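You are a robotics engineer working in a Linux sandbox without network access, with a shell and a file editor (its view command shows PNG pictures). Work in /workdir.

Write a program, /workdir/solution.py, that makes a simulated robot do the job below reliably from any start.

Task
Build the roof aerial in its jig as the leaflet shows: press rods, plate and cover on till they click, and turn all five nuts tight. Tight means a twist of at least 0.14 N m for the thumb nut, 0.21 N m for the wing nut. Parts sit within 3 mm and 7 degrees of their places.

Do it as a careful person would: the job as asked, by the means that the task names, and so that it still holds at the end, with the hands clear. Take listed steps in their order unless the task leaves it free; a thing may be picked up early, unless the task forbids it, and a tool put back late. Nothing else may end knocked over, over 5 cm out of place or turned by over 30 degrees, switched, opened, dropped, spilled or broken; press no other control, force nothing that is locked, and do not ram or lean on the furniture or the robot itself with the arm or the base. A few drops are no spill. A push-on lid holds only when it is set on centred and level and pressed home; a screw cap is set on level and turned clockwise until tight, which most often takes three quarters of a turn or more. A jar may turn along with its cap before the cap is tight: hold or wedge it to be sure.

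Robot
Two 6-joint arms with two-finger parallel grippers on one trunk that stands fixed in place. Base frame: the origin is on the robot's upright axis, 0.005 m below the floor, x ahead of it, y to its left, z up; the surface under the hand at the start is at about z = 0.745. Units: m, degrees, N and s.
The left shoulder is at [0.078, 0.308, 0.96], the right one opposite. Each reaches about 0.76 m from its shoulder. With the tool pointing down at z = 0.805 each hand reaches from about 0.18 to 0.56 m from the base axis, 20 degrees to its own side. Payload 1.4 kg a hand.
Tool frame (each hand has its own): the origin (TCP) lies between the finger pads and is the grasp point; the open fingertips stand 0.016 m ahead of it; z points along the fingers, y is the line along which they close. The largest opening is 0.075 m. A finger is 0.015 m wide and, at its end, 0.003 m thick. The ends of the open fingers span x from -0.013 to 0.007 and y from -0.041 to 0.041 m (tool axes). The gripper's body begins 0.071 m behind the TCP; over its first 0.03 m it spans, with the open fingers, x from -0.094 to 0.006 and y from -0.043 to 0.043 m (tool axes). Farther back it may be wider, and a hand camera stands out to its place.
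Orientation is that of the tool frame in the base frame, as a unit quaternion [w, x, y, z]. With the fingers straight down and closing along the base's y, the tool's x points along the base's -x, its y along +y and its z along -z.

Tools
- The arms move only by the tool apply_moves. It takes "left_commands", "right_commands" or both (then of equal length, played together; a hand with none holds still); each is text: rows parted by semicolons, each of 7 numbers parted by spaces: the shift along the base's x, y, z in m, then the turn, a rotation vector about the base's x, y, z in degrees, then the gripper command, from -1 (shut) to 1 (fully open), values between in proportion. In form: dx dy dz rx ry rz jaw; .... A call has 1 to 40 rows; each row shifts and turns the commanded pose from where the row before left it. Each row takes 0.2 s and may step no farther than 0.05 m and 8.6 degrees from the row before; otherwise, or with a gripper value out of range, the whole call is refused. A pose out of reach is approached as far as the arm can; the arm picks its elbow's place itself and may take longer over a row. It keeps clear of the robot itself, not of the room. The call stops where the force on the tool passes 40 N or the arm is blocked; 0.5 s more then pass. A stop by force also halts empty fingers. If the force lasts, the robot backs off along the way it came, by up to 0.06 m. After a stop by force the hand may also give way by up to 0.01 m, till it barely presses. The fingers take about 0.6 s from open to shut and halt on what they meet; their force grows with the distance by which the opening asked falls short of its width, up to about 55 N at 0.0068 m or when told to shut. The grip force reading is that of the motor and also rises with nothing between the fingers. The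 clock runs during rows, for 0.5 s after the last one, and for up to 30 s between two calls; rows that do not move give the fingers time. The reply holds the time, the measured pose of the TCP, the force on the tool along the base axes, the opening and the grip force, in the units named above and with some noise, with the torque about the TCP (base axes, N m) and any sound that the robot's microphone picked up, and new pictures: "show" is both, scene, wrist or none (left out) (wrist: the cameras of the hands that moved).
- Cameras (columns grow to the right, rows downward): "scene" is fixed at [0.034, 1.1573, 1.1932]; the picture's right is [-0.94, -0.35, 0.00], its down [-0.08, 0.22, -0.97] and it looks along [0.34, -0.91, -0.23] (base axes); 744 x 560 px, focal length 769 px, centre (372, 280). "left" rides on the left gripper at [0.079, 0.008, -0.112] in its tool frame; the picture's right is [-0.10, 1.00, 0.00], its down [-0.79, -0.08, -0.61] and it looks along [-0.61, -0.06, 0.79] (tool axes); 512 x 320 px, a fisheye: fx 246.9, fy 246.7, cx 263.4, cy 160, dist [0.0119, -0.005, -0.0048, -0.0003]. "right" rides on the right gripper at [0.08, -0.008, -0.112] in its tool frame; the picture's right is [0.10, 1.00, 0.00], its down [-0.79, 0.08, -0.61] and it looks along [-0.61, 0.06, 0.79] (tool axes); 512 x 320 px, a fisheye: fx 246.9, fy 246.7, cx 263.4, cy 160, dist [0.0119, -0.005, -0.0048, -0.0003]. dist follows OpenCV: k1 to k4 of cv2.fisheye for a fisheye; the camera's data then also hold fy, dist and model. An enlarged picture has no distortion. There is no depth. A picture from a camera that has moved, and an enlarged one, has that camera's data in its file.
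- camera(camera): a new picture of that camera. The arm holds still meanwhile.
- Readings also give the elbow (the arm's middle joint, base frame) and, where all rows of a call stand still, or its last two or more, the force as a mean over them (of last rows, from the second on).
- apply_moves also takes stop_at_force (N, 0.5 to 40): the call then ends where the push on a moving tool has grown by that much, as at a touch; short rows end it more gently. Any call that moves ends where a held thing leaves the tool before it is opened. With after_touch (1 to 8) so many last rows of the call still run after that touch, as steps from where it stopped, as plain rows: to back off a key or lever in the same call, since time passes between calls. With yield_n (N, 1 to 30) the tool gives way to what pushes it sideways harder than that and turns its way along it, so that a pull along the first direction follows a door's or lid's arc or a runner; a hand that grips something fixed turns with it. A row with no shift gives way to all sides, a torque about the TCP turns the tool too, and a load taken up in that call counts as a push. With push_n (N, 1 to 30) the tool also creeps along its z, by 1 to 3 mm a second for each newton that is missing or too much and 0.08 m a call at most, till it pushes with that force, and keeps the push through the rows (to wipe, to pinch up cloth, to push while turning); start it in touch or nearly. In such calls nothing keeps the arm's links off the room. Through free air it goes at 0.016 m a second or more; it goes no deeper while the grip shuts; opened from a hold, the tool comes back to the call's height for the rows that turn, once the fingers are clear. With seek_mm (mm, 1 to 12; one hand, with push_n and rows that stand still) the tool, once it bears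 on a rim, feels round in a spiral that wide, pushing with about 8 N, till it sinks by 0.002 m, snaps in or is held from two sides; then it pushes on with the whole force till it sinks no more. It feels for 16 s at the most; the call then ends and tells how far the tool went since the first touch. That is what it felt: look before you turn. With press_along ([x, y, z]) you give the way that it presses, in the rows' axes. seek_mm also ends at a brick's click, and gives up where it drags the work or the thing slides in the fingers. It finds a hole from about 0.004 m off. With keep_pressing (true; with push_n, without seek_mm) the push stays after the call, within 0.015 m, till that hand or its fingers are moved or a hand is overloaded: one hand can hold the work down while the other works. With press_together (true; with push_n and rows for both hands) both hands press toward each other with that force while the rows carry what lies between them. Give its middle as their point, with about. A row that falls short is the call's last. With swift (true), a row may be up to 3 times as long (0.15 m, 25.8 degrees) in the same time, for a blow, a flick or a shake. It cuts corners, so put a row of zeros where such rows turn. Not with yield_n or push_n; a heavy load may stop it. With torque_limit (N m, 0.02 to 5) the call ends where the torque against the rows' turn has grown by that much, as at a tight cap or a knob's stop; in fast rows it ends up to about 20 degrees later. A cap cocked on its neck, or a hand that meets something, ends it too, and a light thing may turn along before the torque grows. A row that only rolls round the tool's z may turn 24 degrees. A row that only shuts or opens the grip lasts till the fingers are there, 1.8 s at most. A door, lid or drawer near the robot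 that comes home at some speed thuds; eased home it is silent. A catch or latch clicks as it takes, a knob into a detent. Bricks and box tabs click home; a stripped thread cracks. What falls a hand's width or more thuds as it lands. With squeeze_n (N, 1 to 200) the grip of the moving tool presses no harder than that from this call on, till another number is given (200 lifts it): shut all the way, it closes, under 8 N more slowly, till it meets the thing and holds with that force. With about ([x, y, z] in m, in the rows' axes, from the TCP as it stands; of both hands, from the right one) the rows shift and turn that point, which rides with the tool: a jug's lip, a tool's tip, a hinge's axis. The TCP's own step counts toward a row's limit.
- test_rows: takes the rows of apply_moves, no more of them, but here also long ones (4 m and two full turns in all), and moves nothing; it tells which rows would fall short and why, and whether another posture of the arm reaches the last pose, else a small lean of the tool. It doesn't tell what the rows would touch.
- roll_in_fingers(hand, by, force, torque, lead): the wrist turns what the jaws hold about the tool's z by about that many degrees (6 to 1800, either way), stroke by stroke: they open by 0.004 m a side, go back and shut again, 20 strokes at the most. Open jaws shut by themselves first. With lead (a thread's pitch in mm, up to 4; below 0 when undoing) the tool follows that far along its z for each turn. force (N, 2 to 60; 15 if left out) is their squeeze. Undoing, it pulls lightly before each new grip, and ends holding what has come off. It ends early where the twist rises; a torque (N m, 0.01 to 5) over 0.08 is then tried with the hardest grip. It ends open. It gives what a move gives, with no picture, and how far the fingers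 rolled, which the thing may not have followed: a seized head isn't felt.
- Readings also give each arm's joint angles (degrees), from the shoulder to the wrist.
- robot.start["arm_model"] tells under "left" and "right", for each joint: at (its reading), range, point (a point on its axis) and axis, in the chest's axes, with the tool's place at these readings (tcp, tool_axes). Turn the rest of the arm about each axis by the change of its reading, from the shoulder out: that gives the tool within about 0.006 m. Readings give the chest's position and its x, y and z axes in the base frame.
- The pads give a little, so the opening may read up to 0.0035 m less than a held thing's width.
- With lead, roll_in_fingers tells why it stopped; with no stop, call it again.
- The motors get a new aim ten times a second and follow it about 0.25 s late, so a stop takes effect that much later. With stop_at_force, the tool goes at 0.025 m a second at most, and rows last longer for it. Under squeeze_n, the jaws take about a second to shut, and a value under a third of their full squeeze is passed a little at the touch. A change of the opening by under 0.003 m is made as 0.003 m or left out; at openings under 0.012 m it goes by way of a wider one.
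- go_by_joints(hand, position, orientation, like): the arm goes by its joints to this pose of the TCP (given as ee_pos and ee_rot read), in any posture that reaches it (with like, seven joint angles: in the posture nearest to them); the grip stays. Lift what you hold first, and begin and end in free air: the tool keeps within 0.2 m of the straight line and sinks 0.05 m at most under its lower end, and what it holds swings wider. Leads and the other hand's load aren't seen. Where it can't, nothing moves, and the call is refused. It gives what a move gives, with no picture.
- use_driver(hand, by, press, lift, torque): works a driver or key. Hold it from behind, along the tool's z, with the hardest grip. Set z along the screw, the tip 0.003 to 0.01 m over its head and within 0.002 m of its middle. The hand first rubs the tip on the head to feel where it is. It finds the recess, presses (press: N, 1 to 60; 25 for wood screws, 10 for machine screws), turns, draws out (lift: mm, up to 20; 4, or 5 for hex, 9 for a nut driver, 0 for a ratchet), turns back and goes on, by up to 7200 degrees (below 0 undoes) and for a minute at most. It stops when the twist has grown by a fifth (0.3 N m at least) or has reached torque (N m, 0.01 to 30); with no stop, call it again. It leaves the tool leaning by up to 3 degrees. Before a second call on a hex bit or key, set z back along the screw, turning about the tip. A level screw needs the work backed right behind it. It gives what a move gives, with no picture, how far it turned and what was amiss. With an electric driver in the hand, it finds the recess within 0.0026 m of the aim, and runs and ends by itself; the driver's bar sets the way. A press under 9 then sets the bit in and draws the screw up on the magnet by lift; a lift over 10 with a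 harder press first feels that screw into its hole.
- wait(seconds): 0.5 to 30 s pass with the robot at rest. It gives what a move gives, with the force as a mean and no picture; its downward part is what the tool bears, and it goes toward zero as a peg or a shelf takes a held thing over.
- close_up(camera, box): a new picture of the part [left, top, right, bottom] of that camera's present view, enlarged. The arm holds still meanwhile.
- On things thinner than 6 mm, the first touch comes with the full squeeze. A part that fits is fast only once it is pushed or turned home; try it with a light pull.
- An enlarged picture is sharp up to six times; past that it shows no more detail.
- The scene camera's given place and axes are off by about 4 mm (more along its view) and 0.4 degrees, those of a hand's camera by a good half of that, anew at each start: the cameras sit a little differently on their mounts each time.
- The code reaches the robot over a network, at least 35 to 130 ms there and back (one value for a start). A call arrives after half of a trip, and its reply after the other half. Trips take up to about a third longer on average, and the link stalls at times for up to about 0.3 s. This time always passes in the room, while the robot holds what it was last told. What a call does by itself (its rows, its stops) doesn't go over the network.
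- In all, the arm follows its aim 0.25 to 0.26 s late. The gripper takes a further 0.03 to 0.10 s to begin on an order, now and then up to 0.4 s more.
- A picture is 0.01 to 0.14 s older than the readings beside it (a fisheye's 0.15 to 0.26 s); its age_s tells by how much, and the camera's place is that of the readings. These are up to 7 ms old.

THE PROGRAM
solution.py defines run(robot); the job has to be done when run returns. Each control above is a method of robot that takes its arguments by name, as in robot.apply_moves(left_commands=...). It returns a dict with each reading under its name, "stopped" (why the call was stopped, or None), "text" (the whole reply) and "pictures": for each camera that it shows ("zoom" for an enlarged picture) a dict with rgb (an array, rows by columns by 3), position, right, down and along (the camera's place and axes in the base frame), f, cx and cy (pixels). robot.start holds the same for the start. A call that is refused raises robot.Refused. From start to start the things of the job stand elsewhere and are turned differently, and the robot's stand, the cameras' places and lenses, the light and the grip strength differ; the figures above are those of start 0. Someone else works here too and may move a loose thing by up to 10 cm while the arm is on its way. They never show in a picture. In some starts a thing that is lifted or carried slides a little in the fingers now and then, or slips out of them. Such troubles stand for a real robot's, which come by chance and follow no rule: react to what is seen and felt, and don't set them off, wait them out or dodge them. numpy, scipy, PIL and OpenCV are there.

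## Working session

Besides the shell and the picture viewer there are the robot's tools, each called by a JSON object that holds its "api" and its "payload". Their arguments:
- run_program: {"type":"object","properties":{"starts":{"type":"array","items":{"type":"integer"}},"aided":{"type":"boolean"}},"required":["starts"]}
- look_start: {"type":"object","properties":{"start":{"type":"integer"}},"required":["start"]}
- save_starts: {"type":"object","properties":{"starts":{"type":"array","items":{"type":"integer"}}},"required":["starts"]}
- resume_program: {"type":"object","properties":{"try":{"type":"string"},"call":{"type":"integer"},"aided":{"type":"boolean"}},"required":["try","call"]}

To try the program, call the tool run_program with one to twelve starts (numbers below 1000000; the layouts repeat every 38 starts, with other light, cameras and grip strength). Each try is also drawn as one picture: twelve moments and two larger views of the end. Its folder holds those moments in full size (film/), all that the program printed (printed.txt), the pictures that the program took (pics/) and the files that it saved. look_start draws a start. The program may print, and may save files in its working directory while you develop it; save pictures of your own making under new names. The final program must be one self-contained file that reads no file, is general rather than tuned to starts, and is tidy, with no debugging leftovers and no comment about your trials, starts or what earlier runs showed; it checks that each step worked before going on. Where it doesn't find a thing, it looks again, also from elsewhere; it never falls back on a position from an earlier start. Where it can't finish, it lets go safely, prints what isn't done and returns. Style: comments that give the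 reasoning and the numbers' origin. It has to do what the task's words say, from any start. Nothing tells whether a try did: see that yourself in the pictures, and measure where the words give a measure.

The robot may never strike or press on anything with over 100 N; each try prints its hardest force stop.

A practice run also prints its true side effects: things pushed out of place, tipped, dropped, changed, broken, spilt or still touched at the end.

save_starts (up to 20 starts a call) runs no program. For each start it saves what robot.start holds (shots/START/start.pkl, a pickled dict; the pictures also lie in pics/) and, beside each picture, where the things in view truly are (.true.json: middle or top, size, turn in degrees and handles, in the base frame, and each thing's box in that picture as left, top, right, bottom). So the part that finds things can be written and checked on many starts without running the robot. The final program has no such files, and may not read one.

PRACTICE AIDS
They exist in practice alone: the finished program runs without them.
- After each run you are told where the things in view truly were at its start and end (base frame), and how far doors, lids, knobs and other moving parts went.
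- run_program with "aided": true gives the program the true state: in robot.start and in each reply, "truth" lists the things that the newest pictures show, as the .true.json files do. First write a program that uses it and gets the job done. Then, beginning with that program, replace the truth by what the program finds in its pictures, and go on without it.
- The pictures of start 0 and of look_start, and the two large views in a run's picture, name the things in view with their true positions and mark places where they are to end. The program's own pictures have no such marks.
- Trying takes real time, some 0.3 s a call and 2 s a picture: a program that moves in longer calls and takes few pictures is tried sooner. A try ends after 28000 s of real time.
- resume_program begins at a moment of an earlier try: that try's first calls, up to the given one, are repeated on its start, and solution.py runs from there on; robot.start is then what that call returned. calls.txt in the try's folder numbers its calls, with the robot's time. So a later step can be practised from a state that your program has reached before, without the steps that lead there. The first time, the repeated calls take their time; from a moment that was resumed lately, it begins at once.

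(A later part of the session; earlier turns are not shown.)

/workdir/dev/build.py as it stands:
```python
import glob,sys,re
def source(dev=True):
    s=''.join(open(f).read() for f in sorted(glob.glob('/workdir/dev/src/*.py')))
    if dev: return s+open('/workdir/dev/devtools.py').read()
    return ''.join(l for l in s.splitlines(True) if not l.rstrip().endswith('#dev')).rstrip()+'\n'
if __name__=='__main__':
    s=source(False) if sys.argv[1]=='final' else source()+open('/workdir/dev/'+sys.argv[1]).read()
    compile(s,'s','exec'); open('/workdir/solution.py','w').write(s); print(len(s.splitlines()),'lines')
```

```bash
cd /workdir/dev; cat src/80_handle* src/85_build* src/87_screw*
```

```text
# ----------------------------------------------------------------------------
# Taking parts up and letting them go
# ----------------------------------------------------------------------------

class Handler(Surveyor):
    def lose(self, thing, why):
        if thing.holder:
            self.let_go(thing)
        thing.known, self.lost = False, thing
        raise Mishap(why)

    def find_again(self, arm, thing):
        """Measures a loose part from close by, without trusting how it was turned."""
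        middle = thing.middle()
        picture = self.close_up(arm, at(thing.pose(), thing.shape.corners))
        if self.measure(arm, picture, thing, CONVINCING):
            return
        fits = self.recognise(arm, picture, thing.kind, middle, 10, thing)
        if not fits or fits[0].score < CONVINCING + 0.06:
            # A fit that is free to tilt has to be clearly better than one that lies flat.
            fits += [fit for fit in self.recognise(arm, picture, thing.kind, middle, 10, thing, ASKEW)
                     if not fits or fit.score > fits[0].score + 0.03]
        DEV.blob(middle, 0, None, fits, fits and fits[-1])  #dev
        if fits and fits[-1].score > CONVINCING - 0.07:
            return self.adopt(arm, thing, fits[-1])
        self.lose(thing, "it has moved")

    def pick(self, thing, move):
        arm, grip = move.arm, move.grip
        planner = Planner(self, thing)
        back = shift(0, 0, -STANDOFF)
        P = thing.pose()
        opening, _ = planner.opening(arm, P, grip)
        # If the aerial hides the part from over the grip, it is measured against the jig from elsewhere.
        hidden = (self.screened(arm, P @ grip.T @ back, thing.middle(), thing) > 0.3 and thing.kind.is_round
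                  and self.aim_camera(thing.middle(), 210, [arm], thing))
        for _ in range(3):
            before = P @ grip.T
            if hidden:
                self.sight_jig(arm, thing.middle(), 80)
            else:
                arm.opening = opening
                self.travel(arm, before @ back)
            self.find_again(arm, thing)
            P = thing.kind.nearest(thing.pose(), P)
            thing.place.reset(thing.place.estimate() @ (inv(thing.pose()) @ P), about(0, 0))
            change = as_six(inv(before) @ P @ grip.T)
            if (norm(change[3:]) > 20 or norm(change[:3]) > 25
                    or self.clearance(P @ grip.T, opening, planner.cloud, -99) < -1.5):
                raise Mishap("it lies otherwise than it seemed")
            if hidden or norm(change[:2]) < 6:
                break
        if hidden:
            arm.opening = opening
            self.travel(arm, P @ grip.T @ back)
            self.sight_jig(arm, thing.middle(), 80)
            P = thing.pose()
        T = P @ grip.T
        arm.glide(T @ shift(0, 0, -14))
        arm.settle(T @ shift(0, 0, -14), (arm.opening - grip.width) / 2 - 1.5, 3)
        arm.glide(T, pace=7)
        arm.settle(T, 1.3, 1.0, tries=3)
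        arm.jaws(0)
        DEV.say("   gap", arm.gap, grip.width, arm.reply[arm.side + "_grasp_force"])  #dev
        if not arm.grips(grip):
            arm.jaws(grip.width + 10)
            arm.glide(T @ back)
            thing.place.loosen(thing.level_spread(STRAY))
            raise Mishap("the fingers missed it")
        # Closing, the fingers draw the part to their middle and square it up.
        hold = inv(arm.pose()) @ P
        hold[1, 3] -= at(hold @ grip.T, Z * 10)[1]
        thing.holder, arm.held, arm.grip = arm, thing, grip
        if thing.kind.propped:
            self.rests = np.r_[self.rests, at(P, thing.shape.cloud[::5])]
        thing.place.reset(hold, covariance([1, 0.5, 1, 1.5, 2, 1.5], inv(hold) @ shift(0, 0, 10)))
        self.lift(arm, planner.cloud)
        self.measure_hold(thing)

    def lift(self, arm, cloud):
        """Draws the hand and what it holds away, by the way that leaves them the most room."""
        T = arm.pose(arm.goal)
        cloud = cloud[norm(cloud - T[:3, 3], axis=1) < 230]

        def room(offset):
            moved = shift(*offset) @ T
            room = self.clearance(moved, arm.gap if arm.held else arm.opening, cloud, -99)
            if arm.held:
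                points = at(inv(moved @ arm.held.place.value), cloud)
                points = points[norm(points - arm.held.shape.middle, axis=1) < arm.held.shape.radius + 6]
                room = min(room, arm.held.shape.distance(points).min(initial=99))
            return min(room, 9)

        sidesteps = [3 * Z + far * level(a) for far in (8, 18) for a in range(0, 360, 45) if arm.held]
        best = -np.inf
        for first, away in itertools.product([3 * Z, -3 * T[:3, 2]] + sidesteps, (Z, unit(Z - T[:3, 2]), -T[:3, 2])):
            path = [first / 2] + [first + away * far for far in np.linspace(0, STANDOFF, 7)]
            merit = -sum(np.exp(-room(offset) / 3) for offset in path)
            if merit > best + 0.2:
                best, way = merit, [shift(*offset) @ T for offset in (first, path[-1])]
            if best > -0.9:
                break
        DEV.say("   lift", [(W - T)[:3, 3] for W in way], best)  #dev
        if norm(way[0] - T) > 4:
            # In one go, the soft arm would cut the corner.
            arm.glide(way.pop(0))
        arm.glide(*way)

    def let_go(self, thing, side=5):
        arm = thing.holder
        thing.place.reset(arm.tool() @ thing.place.estimate(), about(0.5, 1))
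        thing.holder = arm.held = None
        arm.jaws(arm.gap + 1.5 + 2 * side)

    def set_down(self, thing, target):
        """Puts the held part on the mat; if it leans a little, it rocks upright."""
        arm, kind = thing.holder, thing.kind

        def tool(height):
            return shift(0, 0, height) @ target @ inv(thing.place.value)

        self.travel(arm, tool(25))
        sure = self.measure_hold(thing)
        arm.glide(tool(6))
        if sure:
            arm.glide(tool(0), touching=True)
            arm.settle(tool(0), 4, 0.8, tries=2)
        DEV.rel("down", thing, target)  #dev
        self.let_go(thing)
        lean = angle(Z, target[2, :3])
        rocked = turn(unit(np.cross(Z, target[2, :3])) * lean * (lean < 60))
        thing.place.reset(kind.grounded(target @ rocked), about(0, 0))
        thing.place.loosen(thing.level_spread(STRAY))
        arm.glide(arm.pose(arm.goal) @ shift(0, 0, -12), shift(0, 0, 12) @ arm.pose(arm.goal) @ shift(0, 0, -STANDOFF))
        self.find_again(arm, thing)



# ----------------------------------------------------------------------------
# Fitting the parts
# ----------------------------------------------------------------------------

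# Where to aim after a part has caught on its stud's top: the same again, then round about.
RETRIES = [0 * X] * 3 + [level(a) * (0.8 + a / 1500) for a in range(0, 1200, 137)]


class Builder(Handler):
    def sight_seat(self, arm, thing, seat):
        """Measures the aerial and the part in the same picture, so that the arm's errors drop out."""
        points = np.r_[at(thing.pose(), thing.shape.corners), [seat[:3, 3] + Y * 55 * s for s in SIDES]]
        picture = self.close_up(arm, points)
        near = [t for t in self.parts if t.fitted and t is not thing and abs(t.middle() - seat[:3, 3])[1] < 60]
        landmarks = [self.jig] + sorted(near, key=lambda t: abs(t.shape.radius - 50))[:2]
        self.unseen = 0 if any([self.measure(arm, picture, t) for t in landmarks]) else self.unseen + 1
        if self.unseen > 8:
            raise GiveUp("the aerial isn't in its jig any more")
        return self.measure(arm, picture, thing)

    def insert(self, thing, seat, step):
        """Brings the held part over its seat, and down as far as it goes by itself."""
        arm, entry = thing.holder, step.entry
        # A nut slides down to where the thread begins.
        lowest = entry - 5 if step.finish == "screw" else 1

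        def tool(offset):
            return shift(*offset) @ seat @ inv(thing.place.value)

        def sight():
            if not (arm.grips(arm.grip) and (self.sight_seat(arm, thing, seat) or self.measure_hold(thing))):
                raise Mishap("it has shifted in the fingers")
            q = arm.angles(tool(Z * entry))
            if (q < LOWEST).any() or (q > HIGHEST).any():
                raise Mishap("held like this, it can't be set on straight")

        def height():
            return (thing.pose() - seat)[2, 3]

        def sink(offset, heights):
            # Once the part is past its entry, it is only friction that stops the arm short.
            for way in (heights, [heights[-1] - 1.5]):
                arm.bear_down([tool(offset + Z * h) for h in [*way, way[-1]]],
                              [0] * len(way) + [1.5], thing.place.value[:3, 3])
                DEV.rel("sink %.0f" % way[-1], thing, seat)  #dev
                if not heights[-1] + 2.8 < height() < entry - 1:
                    break
            return height() < heights[-1] + 2.8

        self.travel(arm, tool(Z * max(entry + 16, 32)))
        sight()
        for attempt, offset in enumerate(RETRIES):
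            arm.glide(tool(offset + Z * (entry + 4)))
            sight()
            DEV.rel("seen", thing, seat)  #dev
            arm.settle(tool(offset + Z * (entry + 2.5)), 0.45, 1.3, [thing.place.value[:3, 3]], tries=5)
            # Short rows, as the joints break loose one after another and a long one would swerve.
            if sink(offset, entry + np.array([1.7, 0.9, 0.1, -0.8, -2, -3.5, -5])):
                if entry - 5 <= lowest or sink(offset, np.linspace(entry - 5, lowest, int(entry / 4) + 1)[1:]):
                    return
            arm.glide(shift(0, 0, max(entry + 7 - height(), 7)) @ arm.pose(), touching=True)
            if attempt > 1 and self.clearance(tool(Z * (lowest + 3)), arm.gap, self.cloud()) < 0:
                raise Mishap("held like this, the fingers are in its way")
        raise Mishap("it doesn't go on")

    def misfit(self, thing, seat):
        """How far a part is beside and above its seat, and how far turned; round ones may only tilt."""
        P = thing.pose()
        off = thing.middle() - at(seat, thing.shape.middle)
        turned = angle(P[:3, 2], Z) if thing.kind.is_round else norm(rotvec(inv(thing.kind.nearest(seat, P)) @ P))
        return np.array([norm(off[:2]), abs(off[2]), turned])

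    def confirm(self, arm, thing, seat):
        """Measures a part on the aerial, from elsewhere if it doesn't show from here."""
        thing.place.loosen(thing.level_spread([0.7, 0.7, 3, 2, 2, 2]))
        if not self.sight_seat(arm, thing, seat):
            views = (self.aim_camera(thing.middle(), far, [a], thing) for far in (220, 300) for a in self.arms)
            if not any(a and self.sight_seat(a, thing, seat) for a in views):
                self.lose(thing, "it isn't on the aerial")
        DEV.rel("end", thing, seat)  #dev

    def withdraw(self, arm, thing, seat):
        """Takes the hand off a part on the aerial, and measures how that sits."""
        if thing.holder:
            self.let_go(thing)
        self.lift(arm, self.cloud())
        self.confirm(arm, thing, seat)

    def latched(self):
        return [sound for sound in self.heard if sound in ("snap", "click", "pop")][-1:] in (["snap"], ["click"])

    def press(self, thing):
        """Presses on the middle of a part with the shut fingers, harder and harder till it clicks."""
        top = at(thing.pose(), Z * thing.shape.boxes[0, 1, 2])
        cloud, options = self.cloud(), []
        cloud = cloud[(cloud[:, 2] > top[2] + 3) | (norm(cloud - top, axis=1) > 25)]
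        # The hand leans a little, so that it is known which corner of the fingertips bears.
        for arm, yaw, lean in itertools.product(self.arms, range(0, 360, 15), (-30, -18, -8, 8, 18, 30)):
            corner = np.array([6.5 if lean < 0 else -5, 0, FINGERTIP])
            T = shift(*top) @ turn(Z * yaw) @ turn(Y * (180 + lean)) @ shift(*-corner)
            options.append((self.reach_cost(arm, T) + self.reach_cost(arm, shift(0, 0, 30) @ T)
                            + (lean / 40) ** 2, arm, T, corner))
        for cost, arm, T, corner in sorted(options, key=lambda option: option[0]):
            if np.isfinite(cost) and min(self.clearance(T, 0, cloud), self.elbow_room(arm, T, cloud)) > 3:
                break
        else:
            raise GiveUp("no finger reaches the " + thing.kind.name)
        arm.opening = 0
        self.travel(arm, shift(0, 0, 16) @ T)
        self.sight_seat(arm, thing, thing.pose())
        arm.glide(shift(0, 0, 5) @ T)
        arm.settle(shift(0, 0, 5) @ T, 1.2, 3, [corner], tries=3)
        arm.glide(T, touching=True)
        arm.bear_down([shift(0, 0, -2) @ T] * 2, [2, 4], corner)
        T = arm.pose()
        # Push fits take up to about 25 N; a call stops by itself at 40 N.
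        for force in range(10, 38, 3):
            if not arm.bear_down([T], [force], corner) or self.latched():
                break
        DEV.say("   pressed", force, self.heard, at(arm.pose(), corner) - top, arm.reply[arm.side + "_wrist_force"])  #dev
        if not arm.adrift:
            arm.bear_down([T] * 3, [force * 0.6, force * 0.3, 0], corner)
        arm.glide(shift(0, 0, 10) @ T, touching=True)
        return arm


# ----------------------------------------------------------------------------
# Turning the nuts
# ----------------------------------------------------------------------------

# A stroke begins with the nut at yaw, and depth is how far the fingers then reach below its top.
Stroke = namedtuple("Stroke", "arm grip yaw length depth")
FINGER_ROOM = 9  # how much wider than a nut the fingers open
TIGHT = {"thumb nut": 0.14, "wing nut": 0.21}  # N m, from the task
LEAD = 0.9 / 360  # mm for a degree; the threads are M5 and M6
MOST_TURNS = 12  # nearly twice what a thread is long
ANY_YAW = [0.3, 0.3, 1, 0.3, 0.3, 36]  # a spread that takes in every turn of a wing nut


class Screwer(Builder):
    def round_about(self, thing, seat):
        """What stands near a nut. The fingertips pass over what is low, or rest on it, as on the balun's core."""
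        cloud = self.cloud(but=thing)
        return cloud[(norm(cloud - seat[:3, 3], axis=1) < 200) & (cloud[:, 2] > seat[2, 3] + 13)]

    def strokes(self, thing, seat):
        """All clockwise turns of a nut on its seat that the arms have room for."""
        cloud, yaws = self.round_about(thing, seat), np.arange(0, -360, -10)
        for arm, grip in itertools.product(self.arms, thing.kind.twists):
            poses = np.array([seat @ turn(Z * yaw) @ grip.T for yaw in yaws])
            depth = thing.shape.corners[:, 2].max() - at(grip.T, FINGER.corners)[:, 2].min()
            costs = self.reach_cost(arm, poses) + self.reach_cost(arm, shift(0, 0, depth + 16) @ poses)
            free = [np.isfinite(cost) and self.clearance(T, grip.width + FINGER_ROOM, cloud) > 2
                    and self.elbow_room(arm, T, cloud) > 0 for cost, T in zip(costs, poses)]
            for k in np.flatnonzero(free):
                yield Stroke(arm, grip, yaws[k], 10 * (np.argmin(np.roll(free, -k)) - 1), depth)

    def askew(self, thing, stroke):
        """How far the fingers would be turned from the nut's wings, as a share of what they bear.

        The blades are wide enough for wing tips 16 degrees askew; closing on the hub, they square the wings up.
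        """
        turned = wrap(stroke.yaw - bearing(thing.pose()[:3, 0]), 360 / thing.kind.order)
        return abs(turned) / (16 if stroke.grip.width > 30 else 24)

    def best_stroke(self, thing, strokes):
        """The stroke that turns farthest from how the nut stands."""
        def merit(stroke):
            askew = self.askew(thing, stroke)
            return (stroke.length - 25 * askew ** 2 - 1000 * (askew > 0.8 or stroke.length < 20)
                    - 0.5 * angle(stroke.grip.T[:3, 2], -Z) - 50 * stroke.grip.cost)

        return max(strokes, key=merit)

    def take_nut(self, thing, seat, strokes):
        """Grips the nut on its stud for the best of the strokes, and returns that."""
        def tool(height):
            P = thing.pose()
            return shift(*P[:2, 3], max(P[2, 3], seat[2, 3]) + height) @ turn(Z * stroke.yaw) @ stroke.grip.T

        for attempt in range(5):
            stroke = self.best_stroke(thing, strokes)
            arm = stroke.arm
            DEV.say("stroke", arm.side, stroke.yaw, stroke.length, stroke.grip.width, angle(stroke.grip.T[:3, 2], -Z))  #dev
            arm.opening = stroke.grip.width + FINGER_ROOM
            self.travel(arm, tool(stroke.depth + 9))
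            if not self.sight_seat(arm, thing, seat) and not attempt:
                self.confirm(arm, thing, seat)
            elif self.askew(thing, stroke) < 1.1:
                break
        DEV.rel("nut", thing, seat)  #dev
        arm.settle(tool(stroke.depth + 6), 2.5, 6, tries=2)
        arm.glide(tool(0), pace=6, touching=True)
        arm.settle(tool(0), 3, 2, tries=3, touching=True)
        DEV.say("    down", at(arm.pose(), Z * 16) - at(tool(0), Z * 16), arm.reply[arm.side + "_wrist_force"])  #dev
        arm.jaws(0)
        if not arm.grips(stroke.grip):
            self.leave_nut(arm, thing, stroke)
            thing.place.loosen(ANY_YAW)
            raise Mishap("the fingers missed the nut")
        return stroke

    def twist(self, arm, thing, angles, **options):
        """Turns the hand about the nut's axis; returns how far it got and the torque that it then bears."""
        T, axis = arm.pose(), thing.pose()[:3, 3]
        # The aerial weighs under 3 N and lies loose in the jig, so the hand keeps it down.
        arm.bear_down([shift(0, 0, -a * LEAD) @ turn_about(axis, Z * -a) @ T for a in angles],
                      [2] * len(angles), at(inv(T), axis), **options)
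        turned = (-rotvec(arm.pose() @ inv(T))[2] + 20) % 360 - 20
        thing.place.reset(thing.place.estimate() @ turn(Z * -turned) @ shift(0, 0, -turned * LEAD), about(0, 0))
        force, torque = arm.reply[arm.side + "_wrist_force"], arm.reply[arm.side + "_ft_torque"]
        torque = (torque + np.cross(arm.pose()[:3, 3] - axis, force) / 1000)[2]
        DEV.say("    twist", angles[-1], turned, at(arm.pose() @ inv(T), axis) - axis, force, "Mz", torque, arm.gap)  #dev
        return turned, torque

    def leave_nut(self, arm, thing, stroke):
        arm.jaws(stroke.grip.width + FINGER_ROOM)
        arm.glide(shift(0, 0, stroke.depth + 13) @ arm.pose(), touching=True)
        thing.place.loosen([0, 0, 0.5, 0.1, 0.1, 8])

    def tighten(self, arm, thing, room, enough):
        """Turns on in small steps, within room degrees; tells whether the torque stayed above enough."""
        torques = [0]
        while room > 0 and len(torques) < 16:
            turned, torque = self.twist(arm, thing, [8])
            room -= turned
            torques.append(torque)
            if min(torques[-2:]) > enough or torque > 1.35 * enough:
                return True
        return False

    def screw(self, thing, seat):
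        """Runs a nut down its stud, and tightens it."""
        tight = TIGHT[thing.kind.name]
        strokes = list(self.strokes(thing, seat))
        if not strokes:
            raise GiveUp("no hand has room to turn the " + thing.kind.name)
        # The stud tells where the nut is; the pictures then need only tell how high, and how it is turned.
        P = thing.pose()
        thing.place.reset(shift(*seat[:2, 3], P[2, 3]) @ turn(Z * bearing(P[:3, 0])), [0.4, 0.4, 1.5, 0.5, 0.5, 3])
        thing.threaded = True
        idle = [0.06]  # the torques read while it runs freely: the joints' friction
        total = 0
        while total < MOST_TURNS * 360 and len(idle) < 100:
            stroke = self.take_nut(thing, seat, strokes)
            arm = stroke.arm
            turned, torque = self.twist(arm, thing, eased(stroke.length // 24 + 2) * stroke.length,
                                        swift=True, torque_limit=tight)
            total += turned
            idle.append(torque)
            # Half as much again as is asked for, since a reading scatters by 0.04 N m.
            enough = max(np.median(idle), 0.06) + 1.5 * tight
            done = ((turned < stroke.length - 8 or torque > enough - tight / 2)
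                    and self.tighten(arm, thing, stroke.length + 8 - turned, enough))
            self.leave_nut(arm, thing, stroke)
            if DEV.fast and len(idle) > (3 if thing.kind.order > 2 else 2): return  #dev
            if "crack" in self.heard:
                raise GiveUp("a thread has stripped")
            if done:
                self.sight_seat(arm, thing, seat)
                DEV.rel("tight", thing, seat)  #dev
                return
        raise Mishap("the nut doesn't get tight")
```

```bash
cd /workdir/dev; cat src/65_bench* src/60_sight*; cat t58.py tplan.py off.py cases.py
```

```text
# ----------------------------------------------------------------------------
# The bench: what is where, measuring it, and moving about without touching it
# ----------------------------------------------------------------------------

# The leaflet on its stand behind the jig, the window sill above it, and the wall.
BACKDROP = Shape([Solid([(x, y, z) for x, z in ((192, 0), (316, 265), (400, 0)) for y in (-198, 228)]),
                  box((330, 400), 600, (235, 290)), box((400, 450), 600, (0, 600))], spacing=50)
# The robot's platform and shoulders, in its base frame.
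TRUNK = Shape([box((-200, 160), 440, (780, 860))]
              + [tube((60, 300 * s, 860), (60, 300 * s, 1020), 62) for s in SIDES], spacing=50)

# How a loose thing may differ from its last known pose, and a held one from its last hold.
STRAY = [3, 3, 0.2, 0.3, 0.3, 4]
SLIP = [2, 0.7, 2, 2, 5, 2]
# True fits find two thirds or more of their edges; a wrong shape finds little over half.
CONVINCING = 0.62


class Thing:
    def __init__(self, kind, belief):
        self.kind, self.shape = kind, kind.shape
        self.place = Unknown(belief, np.eye(4), about(0, 0))  # in its holder's axes, or the world's
        self.holder = None
        self.known = self.handy = self.threaded = self.fitted = False
        self.presses = 0  # since it was last set on

    def pose(self):
        return self.holder.pose() @ self.place.value if self.holder else self.place.value

    def middle(self):
        return at(self.pose(), self.shape.middle)

    def level_spread(self, spread):
        """A covariance for its pose, from deviations along and about the world's axes."""
        return covariance(spread, inv(self.pose()) @ shift(*self.middle()))


class Bench:
    def __init__(self, robot):
        self.robot = robot
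        self.belief = Belief(12 + len(STEPS))
        # The jig in the base frame: somewhere on the table ahead, within the arms' reach.
        self.stand = Unknown(self.belief, shift(430, 0, 750), [90, 110, 12, 0.1, 0.1, 12])
        self.heard = []
        self.arms = [Arm(robot, side, self.belief, self.stand, self.heard) for side in ("left", "right")]
        self.fisheye = Lens(robot.start["pictures"]["left"])
        self.kinds = make_kinds()
        self.jig = Thing(Kind("jig", jig_shape(), None, 1, []), self.belief)
        self.jig.known = self.jig.fitted = True
        self.parts = [Thing(self.kinds[step.kind], self.belief) for step in STEPS]
        self.rests = np.empty((0, 3))  # the blocks on which thin parts lay
        self.surveyed = False
        self.lost = None  # a part that has just gone missing
        self.unseen = 0  # pictures in a row in which the aerial wasn't found

    def standing(self, but=None):
        return [t for t in [self.jig, *self.parts] if t.known and not t.holder and t is not but]

    def cloud(self, but=None):
        return np.concatenate([at(t.pose(), t.shape.cloud) for t in self.standing(but)])

    # --- measuring

    def seen_by(self, arm, thing):
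        """The thing's pose in the axes of the arm's camera."""
        camera = arm.mount.estimate() if thing.holder else arm.camera()
        return camera.inverse() @ thing.place.estimate()

    def screens(self, but=None):
        """The shapes and poses of all that may hide something, the robot's own trunk too."""
        return [(t.shape, t.pose()) for t in self.standing(but)] + [(TRUNK, inv(self.stand.value))]

    def sight_test(self, arm, but=None, margin=0.3):
        """A function that tells which points, in the camera's axes, nothing hides."""
        camera = arm.pose() @ arm.mount.value
        held = [(arm.held.shape, arm.held.pose())] if arm.held not in (None, but) else []
        others = [(shape, inv(P) @ camera) for shape, P in self.screens(but) + held]

        def in_sight(points):
            clear = ~arm.hides(points, 2.2 + margin / 2)
            rays = unit(points)
            for shape, T in others:
                near = norm(np.cross(rays, at(inv(T), shape.middle)), axis=1) < shape.radius + 2 * margin
                near = np.flatnonzero(near & clear)
                if len(near):
                    clear[near] = ~shape.hides(at(T, points[near] - rays[near]), T[:3, 3], margin)
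            return clear

        return in_sight

    def screened(self, arm, T, point, but=None):
        """The share of a nut's breadth round a point that other things hide, with the tool at T."""
        points = np.array([at(T, arm.mount.value[:3, 3])] + [point + 13 * level(a) for a in range(0, 360, 30)])
        others = [(shape, at(inv(P), points)) for shape, P in self.screens(but)]
        return np.any([shape.hides(p[1:], p[0]) for shape, p in others], 0).mean()

    def close_up(self, arm, points, margin=8):
        """A picture that takes in these points of the world and a margin (mm) round them."""
        points = at(inv(arm.pose() @ arm.mount.value), points)
        uv = self.fisheye.pixels(points)
        size = np.ptp(uv, axis=0).max() + 2 * margin * self.fisheye.f[0] / norm(points, axis=1).mean()
        # A frame of 86 pixels is enlarged six times, past which it shows no more.
        half = np.clip(size, 86, 230) // 2
        middle = np.clip((uv.min(0) + uv.max(0)) // 2, half, self.fisheye.size - half)
        return arm.snap([*(middle - half), *(middle + half)])

    def colour_match(self, arm, fit, kind):
        """1 if the fitted shape covers the colours that it should, else less."""
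        def share(test, points, hidden=1.0):
            points = at(fit.T, points)
            seen = fit.picture.shows(points) & fit.in_sight(points)
            tints = sample(fit.picture.chroma, fit.picture.pixels(points[None]))[0] - arm.mat
            return test(tints[seen]).mean() if seen.sum() > 8 else hidden

        own, solids = kind.colour, fit.shape.solids
        if kind.is_rod:
            # The bare tube may cover a fifth of the clip and over half of an end cap.
            clip, *caps = (share(lambda t: leans_to(t, own), solids[k].surface(2)) for k in (0, 4, 6))
            fit.note = int(clip * 100), int(min(caps) * 100)  #dev
            return min(1, 0.4 + 0.8 * clip) * min(1, 0.85 + 0.5 * min(caps))
        solid = share(lambda t: norm(t, axis=1) > OFF_MAT * 0.7, fit.shape.cloud)
        # Glare whitens brass, so only a wrong colour counts against a fit.
        wrong = max(share(lambda t: has_colour(t, colour), solids[0].surface(2), 0)
                    for colour in (RED, YELLOW, BLUE) if colour != own)
        fit.note = int(solid * 100), int(wrong * 100)  #dev
        return min(1, solid / 0.55) * min(1, 1.2 - 0.5 * wrong)

    def measure(self, arm, picture, thing, least=0.4):
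        """Fits a thing to a picture and takes the result in; tells whether it was there."""
        def predict():
            return self.seen_by(arm, thing)

        if thing.holder:
            doubt = covariance(SLIP, inv(thing.place.value) @ shift(0, 0, 10))
        else:
            doubt = thing.level_spread(about(0.7, 0.1 if thing is self.jig else 0.7) if thing.fitted else STRAY)
        guess, in_sight = predict(), self.sight_test(arm, thing)
        spread = self.belief.spread(guess) + doubt
        fit = Fit(picture, thing.shape, guess.T, spread, in_sight).best()
        if thing.fitted and fit.score < CONVINCING and fit.length > 80:
            # The arm may be farther from its readings than was thought.
            wider = Fit(picture, thing.shape, guess.T, spread + covariance(about(4, 0)), in_sight).best()
            fit = wider if wider.score > max(CONVINCING, fit.score + 0.08) else fit
        if not thing.fitted and not thing.holder and thing.kind.is_rod:
            fit.score *= self.colour_match(arm, fit, thing.kind)
        if fit.score >= least:
            T, noise = fit.reading()
            if thing is self.jig:
                # So slim a thing doesn't show how it is rolled about its length.
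                noise = noise + covariance([0, 0, 0, 0, 5, 0], shift(0, 0, BOOM_TOP))
            surprise = self.belief.surprise(guess, T, noise)  #dev
            for share in (0.01, 0.1, 1):
                if self.belief.surprise(guess, T, noise) > 4.5:
                    if thing.fitted:
                        arm.slack.loosen(covariance(about(5, 1)) * share)
                    if thing is not self.jig:
                        thing.place.loosen(doubt * share)
            self.belief.update(predict, T, noise)
        DEV.fit(self, arm, thing, fit, guess, locals().get("surprise"))  #dev
        return fit.score >= least

    def look(self, arm, thing, margin=8):
        picture = self.close_up(arm, at(thing.pose(), thing.shape.corners), margin)
        return self.measure(arm, picture, thing)

    def measure_hold(self, thing):
        """Measures how a part sits in the fingers; tells whether that worked."""
        if self.look(thing.holder, thing):
            return True
        thing.place.loosen(9 * covariance(SLIP, inv(thing.place.value)))
        return self.look(thing.holder, thing, 20)

    # --- keeping clear

    def reach_cost(self, arm, T):
        """For tool poses: near 0 in the middle of the joints' ranges, infinite at their ends."""
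        q = arm.rough_angles(T)
        # The elbow keeps well bent: near straight, a millimetre moves it by degrees.
        room = np.minimum(q - LOWEST, HIGHEST - q) - [5, 5, 17, 2.5, 2.5, 2.5]
        strain = (STRETCHED - q[..., 2]).clip(0) / 45
        return np.where(room.min(-1) > 0, 0.4 * np.exp(-abs(room) / 8).sum(-1) + strain ** 2, np.inf)

    def clearance(self, T, gap, cloud, floor=0.0):
        """How far the hand at pose T keeps from the points and the floor.

        Its pose is known to a degree or two, so less counts the farther from the fingertips.
        """
        tip = Z * FINGERTIP
        hand = hand_points(gap)
        room = (at(T, hand)[:, 2] - floor - 0.03 * (FINGERTIP - hand[:, 2])).min()
        points = at(inv(T), cloud)
        points = points[(abs(points - [0, 0, -90]) < [130, 80, 130]).all(1)]
        for shape, p in ((FINGER, np.c_[points[:, 0], abs(points[:, 1]) - gap / 2, points[:, 2]]),
                         (PALM, points[points[:, 2] < -35])):
            if len(p):
                room = min(room, (shape.distance(p) - 0.03 * abs(p - tip)[:, 2]).min())
        return room

    def elbow_room(self, arm, T, cloud, q=None):
        """How far the wrist keeps from everything, and the hand from the backdrop and the robot itself."""
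        hand = at(T, hand_points(arm.gap))
        poses = [arm.stand() @ link for link in links(arm.rough_angles(T) if q is None else q)]
        motor = at(poses[3], [[-45, 0, 74]])
        upper = at(inv(poses[1]), hand)
        upper[:, 2] -= upper[:, 2].clip(0, 264)
        return min(BACKDROP.distance(hand).min() - 4, BACKDROP.distance(motor).min() - 55, motor[0, 2] - 50,
                   norm(cloud[cloud[:, 2] > motor[0, 2] - 70] - motor, axis=1).min(initial=999) - 50,
                   TRUNK.distance(at(self.stand.value, hand)).min() - 16, norm(upper, axis=1).min() - 55)

    def travel(self, arm, T):
        """Takes the tool to a pose over everything that stands between."""
        for other in self.arms:
            if other is not arm:
                self.park(other)
        self.swing(arm, arm.angles(T).clip(LOWEST, HIGHEST))

    def park(self, arm):
        if abs(arm.goal - arm.aside).max() > 5:
            self.swing(arm, arm.aside)
        # Whatever stops the other arm also resets this one's commanded pose.
        arm.adrift = True

    def swing(self, arm, end):
        opening = arm.opening
        for _ in range(3):
            arm.regain()
            start = arm.goal
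            way, margin = Pathfinder(self, arm, end).way()
            DEV.say("swing", arm.side, len(way), margin)  #dev
            # Where it is tight, the hand goes slowly, and its fingers open only on arrival.
            tight = margin < WIDE_BERTH and not arm.held and abs(opening - arm.gap) > 3
            if tight:
                arm.jaws(min(opening, arm.gap))
            if arm.swing(*way, speed=np.sqrt(margin / WIDE_BERTH)) and not arm.is_caught():
                if arm.opening != opening:
                    arm.jaws(opening)
                return
            # Something is in the way, perhaps because the load has shifted in the fingers.
            DEV.say("  !! caught", arm.q - arm.goal)  #dev
            back = [start, *way][-2] - arm.q
            arm.swing(arm.q + back * min(1, 40 / (abs(back) @ SWEEP)), speed=0.3)
            if arm.held:
                self.measure_hold(arm.held)
        raise Mishap("the arm is stopped on its way")


@functools.lru_cache(64)
def hand_points(gap):
    finger = FINGER.corners + Y * gap / 2
    return np.concatenate([finger, finger * [1, -1, 1], PALM.corners])

# ----------------------------------------------------------------------------
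# Fitting a shape's edges to a picture
# ----------------------------------------------------------------------------

class Fit:
    """A shape's pose T in a camera's axes, moved till its edges meet the picture's.

    spread is the covariance of the first guess. in_sight tells which points (camera
    axes) nothing hides. score is the share of the visible edges that were found.
    """

    def __init__(self, picture, shape, T, spread, in_sight):
        self.picture, self.shape, self.in_sight = picture, shape, in_sight
        self.guess, self.T, self.spread = T, T, spread
        self.stiffness = np.linalg.inv(spread)
        self.score = self.length = 0.0

    def edges(self, border=3, rough=False):
        points, tangents, weights = self.shape.outline(inv(self.T)[:3, 3])
        keep = np.flatnonzero(self.picture.shows(at(self.T, points), border))
        if not rough:
            keep = keep[self.in_sight(at(self.T, points[keep]))]
        self.length, self.share = weights[keep].sum(), weights[keep].sum() / weights.sum()
        return points[keep], tangents[keep], weights[keep]

    def strain(self):
        away = as_six(inv(self.guess) @ self.T)
        return away @ self.stiffness @ away

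    def shifted(self, count=1, rough=False):
        """Copies slid to where the edges match best within the spread, the best first."""
        points, tangents, weights = self.edges(-20, rough)
        if self.length < 8:
            return []
        uv, normals, _ = self.picture.trace(self.T, points, tangents)
        middle = np.average(points, 0, weights)
        _, ways, slopes = self.picture.trace(self.T, np.array([middle] * 2), self.T[:2, :3])
        slope = np.linalg.solve(ways, slopes)
        scatter = slope @ self.spread @ slope.T
        far = min(3 * np.sqrt(np.linalg.eigvalsh(scatter)[1]) + 4, 200)
        size = np.sqrt(np.var(uv, 0).sum())
        step = 2 if size < 30 and far < 70 else 4 if size < 90 or far < 50 else 8
        reach = int(far / step) + 1
        scores = self.picture.shift_scores(uv, normals, weights / (self.length + 5), step, reach)
        moves = (np.indices(scores.shape)[::-1].transpose(1, 2, 0) - reach) * step
        scores = scores - 0.005 * ((moves @ np.linalg.inv(scatter + 4 * np.eye(2))) * moves).sum(2)
        peaks = np.argwhere(scores >= cv2.dilate(scores, np.ones((5, 5))))
        copies = []
        for peak in sorted(map(tuple, peaks), key=lambda p: -scores[p])[:count]:
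            other = copy.copy(self)
            other.T = self.T @ nudge(self.spread @ slope.T @ np.linalg.solve(scatter, moves[peak]))
            other.score, other.blur = scores[peak], step
            copies.append(other)
        return copies

    def refine(self):
        blur = 1.5 * self.blur
        while True:
            points, tangents, weights = self.edges()
            if self.length < 8:
                self.score = 0.0
                return self
            uv, normals, slopes = self.picture.trace(self.T, points, tangents)
            offsets, clear = self.picture.edges_near(uv, normals, int(3 * blur + 2))
            away, step = as_six(inv(self.guess) @ self.T), np.zeros(6)
            for _ in range(6):
                # Each sample is drawn to the edges near it, the more the clearer and nearer.
                misses = offsets - (slopes @ step)[:, None]
                pull = clear * np.exp(-0.5 * (misses / blur) ** 2)
                total = pull.sum(1) + 1e-9
                found = weights * total / (total + 0.15)
                # Errors along an edge go together, so 10 mm of it count as one reading.
                trust = found / blur ** 2 / 10
                self.information = slopes.T @ (slopes * trust[:, None])
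                self.pull = slopes.T @ (trust * (pull * misses).sum(1) / total)
                step += np.linalg.solve(self.information + self.stiffness,
                                        self.pull - self.stiffness @ (away + step))
            self.T = self.T @ nudge(step)
            self.score = found.sum() / (self.length + 5)
            if blur < 1.3:
                return self
            blur = max(blur * 0.6, 1.2)

    def best(self):
        """The best fit from several starts, also turned about the least known axis."""
        variances, axes = np.linalg.eigh(self.spread[3:, 3:])
        sigma = np.sqrt(variances[2])
        way = self.spread[:, 3:] @ axes[:, 2] / variances[2]
        # A step of turn moves the shape's rim by about ten pixels.
        radius = min(self.shape.radius * self.picture.f[0] / norm(self.T[:3, 3]), 300)
        step = 10 / radius / RAD
        count = min(round(2.5 * sigma / step), 30)
        starts = []
        for k in range(-count, count + 1):
            self.T = self.guess @ nudge(way * k * step)
            starts += self.shifted(2)
        starts.sort(key=lambda fit: 0.004 * fit.strain() - fit.score)
        fits = [fit.refine() for fit in starts[:3]]
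        return max(fits, key=lambda fit: fit.score - 0.004 * fit.strain(), default=self)

    def silhouette(self, step):
        """Which blocks of step x step pixels the shape covers."""
        mask = np.zeros(self.picture.size[::-1] // step, np.uint8)
        for solid in self.shape.solids:
            cells = self.picture.pixels(at(self.T, solid.points)) // step
            cv2.fillConvexPoly(mask, cv2.convexHull(cells.clip(-9999, 9999).astype(np.int32)), 1)
        return mask

    def reading(self):
        """The pose by the picture alone, and its covariance."""
        noise = np.linalg.inv(self.information + np.diag(about(50, 50) ** -2.0))
        T = self.T @ nudge((noise @ self.pull).clip(-3, 3))
        # The models are true to 0.1 mm or so, which tells most on a small thing's distance.
        eye = inv(self.T)[:3, 3] - self.shape.middle
        depth = eye * 0.1 / min(self.shape.radius, 60)
        noise += covariance(about(0.1, 0.15 / min(self.shape.radius, 60) / RAD))
        noise[:3, :3] += np.outer(depth, depth)
        return T, noise


from cases import *
os.makedirs('/tmp/o',exist_ok=True); DEV.dir='/tmp/o'
run='043_start18'; name=sys.argv[1]; lo,hi=int(sys.argv[2]),int(sys.argv[3])
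b=loaded(run+'/state_'+sys.argv[4]+'*'); P=pics(run); k=b.kinds[name]
for xy in [(135,240)]+[(135,55)]*(lo>400):
    t=min(b.parts,key=lambda t:norm(t.middle()[:2]-xy)); t.known=False
for l in open('/workdir/runs/%s/out.txt'%run):
    m=re.match(r'\[(\d+) .* blob \d+ \[([^]]*)\] (\d+)',l)
    if m and lo<=int(m[1])<=hi and name in l:
        c=int(m[1]); mid=np.r_[np.array(m[2].split(),float),8]
        arm,pic=picture(b,*P[c]); cam=arm.pose()@arm.mount.value
        t0=time.time(); DEV.calls=c
        for fit in b.recognise(arm,pic,k,mid,4+k.shape.radius/4,None,TUMBLED):
            W=cam@fit.T; DEV.show(fit,name)
            print('   ',c,mid[:2],m[3],'sc %.2f len %d'%(fit.score,fit.length),fit.note,at(W,k.shape.middle),'raw %.2f cov %.2f'%fit.raw,'tilt %.0f'%angle(W[:3,2],Z),'%.1fs'%(time.time()-t0),flush=True)
from off import *
class Sim(Job):
    def pick(b,t,m): b.moves.append('%s:%s%.0f/%.0f'%(t.kind.name[:2],m.arm.side[0],angle((t.pose()@m.grip.T)[:3,2],-Z),angle((m.target@m.grip.T)[:3,2],-Z))+('' if m.final else '>'+'!'*int(m.grip.cost>1.4)+'(%.0f,%.0f)'%tuple(m.target[:2,3]))); b.rests=np.r_[b.rests,at(t.pose(),t.shape.cloud[::5])] if t.kind.propped else b.rests
    def set_down(b,t,R):
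        tilt=angle(R[:3,2],Z); t.place.value=t.kind.grounded(turn_about(R[:3,3],unit(np.cross(R[:3,2],Z))*tilt)@R) if tilt<38 else R
def setup(s,seed=0):
    b=offline(s,Sim); b.moves=[]; rng=np.random.default_rng(s+1000*seed)
    try:
        o=offline(s+38 if s<38 else s-38)
        for u in o.parts:
            if u.known and all(norm(u.middle()-t.middle())>8 for t in b.parts if t.known):
                t=next(t for t in b.parts if t.kind is u.kind and not t.known); t.known=True; t.place.value=u.place.value
    except StopIteration: pass
    for t in b.parts:
        while not t.known:
            n=t.kind.name
            P=shift(rng.uniform(-165,140),rng.uniform(-135,-35) if n=='wing nut' else rng.uniform(-10,100),0)@turn(Z*rng.uniform(0,360))@t.kind.postures[rng.integers(1,3) if n=='wing nut' else 0]
            if KDTree(b.cloud()[:,:2]).query(at(P,t.shape.cloud)[:,:2])[0].min()>2: t.known=True; t.place.value=P
    return b
def simulate(s,seed=0):
    b=setup(s,seed); t0=time.time(); bad=[]
    for i,st in enumerate(STEPS):
        n=len(b.moves); b.make_room(STEPS[i:]); b.moves[n:]=[m+'@%d'%i for m in b.moves[n:]]
        try: t,_=b.fetch(st)
        except (GiveUp,Mishap) as e: t=b.loose(st)[0]; bad.append((i,t.kind.name,t.middle().round(),str(e)[:7]))
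        t.place.value=st.seat; t.fitted=True
    print('START',s,b.stand.value[:2,3].round(),'%.0fs'%(time.time()-t0),'moves',len(b.moves)-1,'BAD' if bad else '',bad); print('    ',' '.join(m for m in b.moves if '>' in m or m=='||' or max(map(int,m[4:].split('/')))>35),flush=True)
if __name__=='__main__':
    DEV.out=open('/tmp/plan_%s.txt'%sys.argv[1],'w')
    for s in map(int,sys.argv[1:]): simulate(s)
import os
os.environ['OPENBLAS_NUM_THREADS']='1'
import build,glob,json
open('/tmp/dev_%d.py'%os.getpid(),'w').write(build.source())
exec(compile(build.source(),'/tmp/dev_%d.py'%os.getpid(),'exec'))
from types import SimpleNamespace as NS
_k=[]
_mk=make_kinds
def make_kinds():
    if not _k: _k.append(_mk())
    return _k[0]
def offline(s,cls=None):
    st=pickle.load(open(f'/workdir/shots/{s}/start.pkl','rb'))
    tr=list({(t['name'],tuple(t['centre'])):t for f in glob.glob(f'/workdir/shots/{s}/pics/*.true.json') for t in json.load(open(f))['things']}.values())
    b=(cls or Bench)(NS(start=st)); J=truth_jig(tr); b.stand.value=J
    for k,T in truth_poses(b.kinds,tr,J):
        t=next(t for t in b.parts if t.kind is k and not t.known); t.known=True; t.place.value=k.grounded(T) if abs(at(T,k.shape.corners)[:,2].min())<1.5 else T
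    return b
def loaded(f):
    f=glob.glob('/workdir/runs/'+f)[0]; b=Job(NS(start=pickle.load(open('/workdir/shots/0/start.pkl','rb')))); DEV.load(b,f); return b
from off import *
from PIL import Image
def pics(run):
    """call -> (file, side)"""
    d='/workdir/runs/'+run; n=3; out={}
    side={}; cur='left'
    for l in open(d+'/out.txt'):
        m=re.match(r'\[(\d+) \S+ \S+\] +(?:swing (left|right))',l)
        if m: side[int(m[1])]=m[2]
    files=sorted(glob.glob(d+'/pics/*.png'),key=lambda f:int(os.path.basename(f).split('_')[0]))
    files=[f for f in files if not os.path.basename(f).startswith('000_')]
    k=0
    for l in open(d+'/calls.txt'):
        w=l.split()
        if not w[0].isdigit(): continue
        c=int(w[0])
        if w[3] in('close_up','camera') and k<len(files): out[c]=(files[k],cur); k+=1
        cur=side.get(c,cur)
    return out
class Fake:
    def __init__(s,f): s.f=f
    def close_up(s,camera,box=None):
        d=json.load(open(s.f[:-3]+'json')); d['rgb']=np.array(Image.open(s.f).convert('RGB'))
        return dict(text='',pictures={'zoom':d,camera:d})
    camera=close_up
def picture(b,f,side):
    arm=b.arms[side=='right']; arm.robot=Fake(f); arm.play=np.zeros(6)
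    return arm,arm.snap([0,0,1,1])
def true_rods(s,b):
    tr=list({(t['name'],tuple(t['centre'])):t for f in glob.glob(f'/workdir/shots/{s}/pics/*.true.json') for t in json.load(open(f))['things']}.values())
    J=truth_jig(tr)
    return [(k,T) for k,T in truth_poses(b.kinds,tr,J) if k.is_rod]
```

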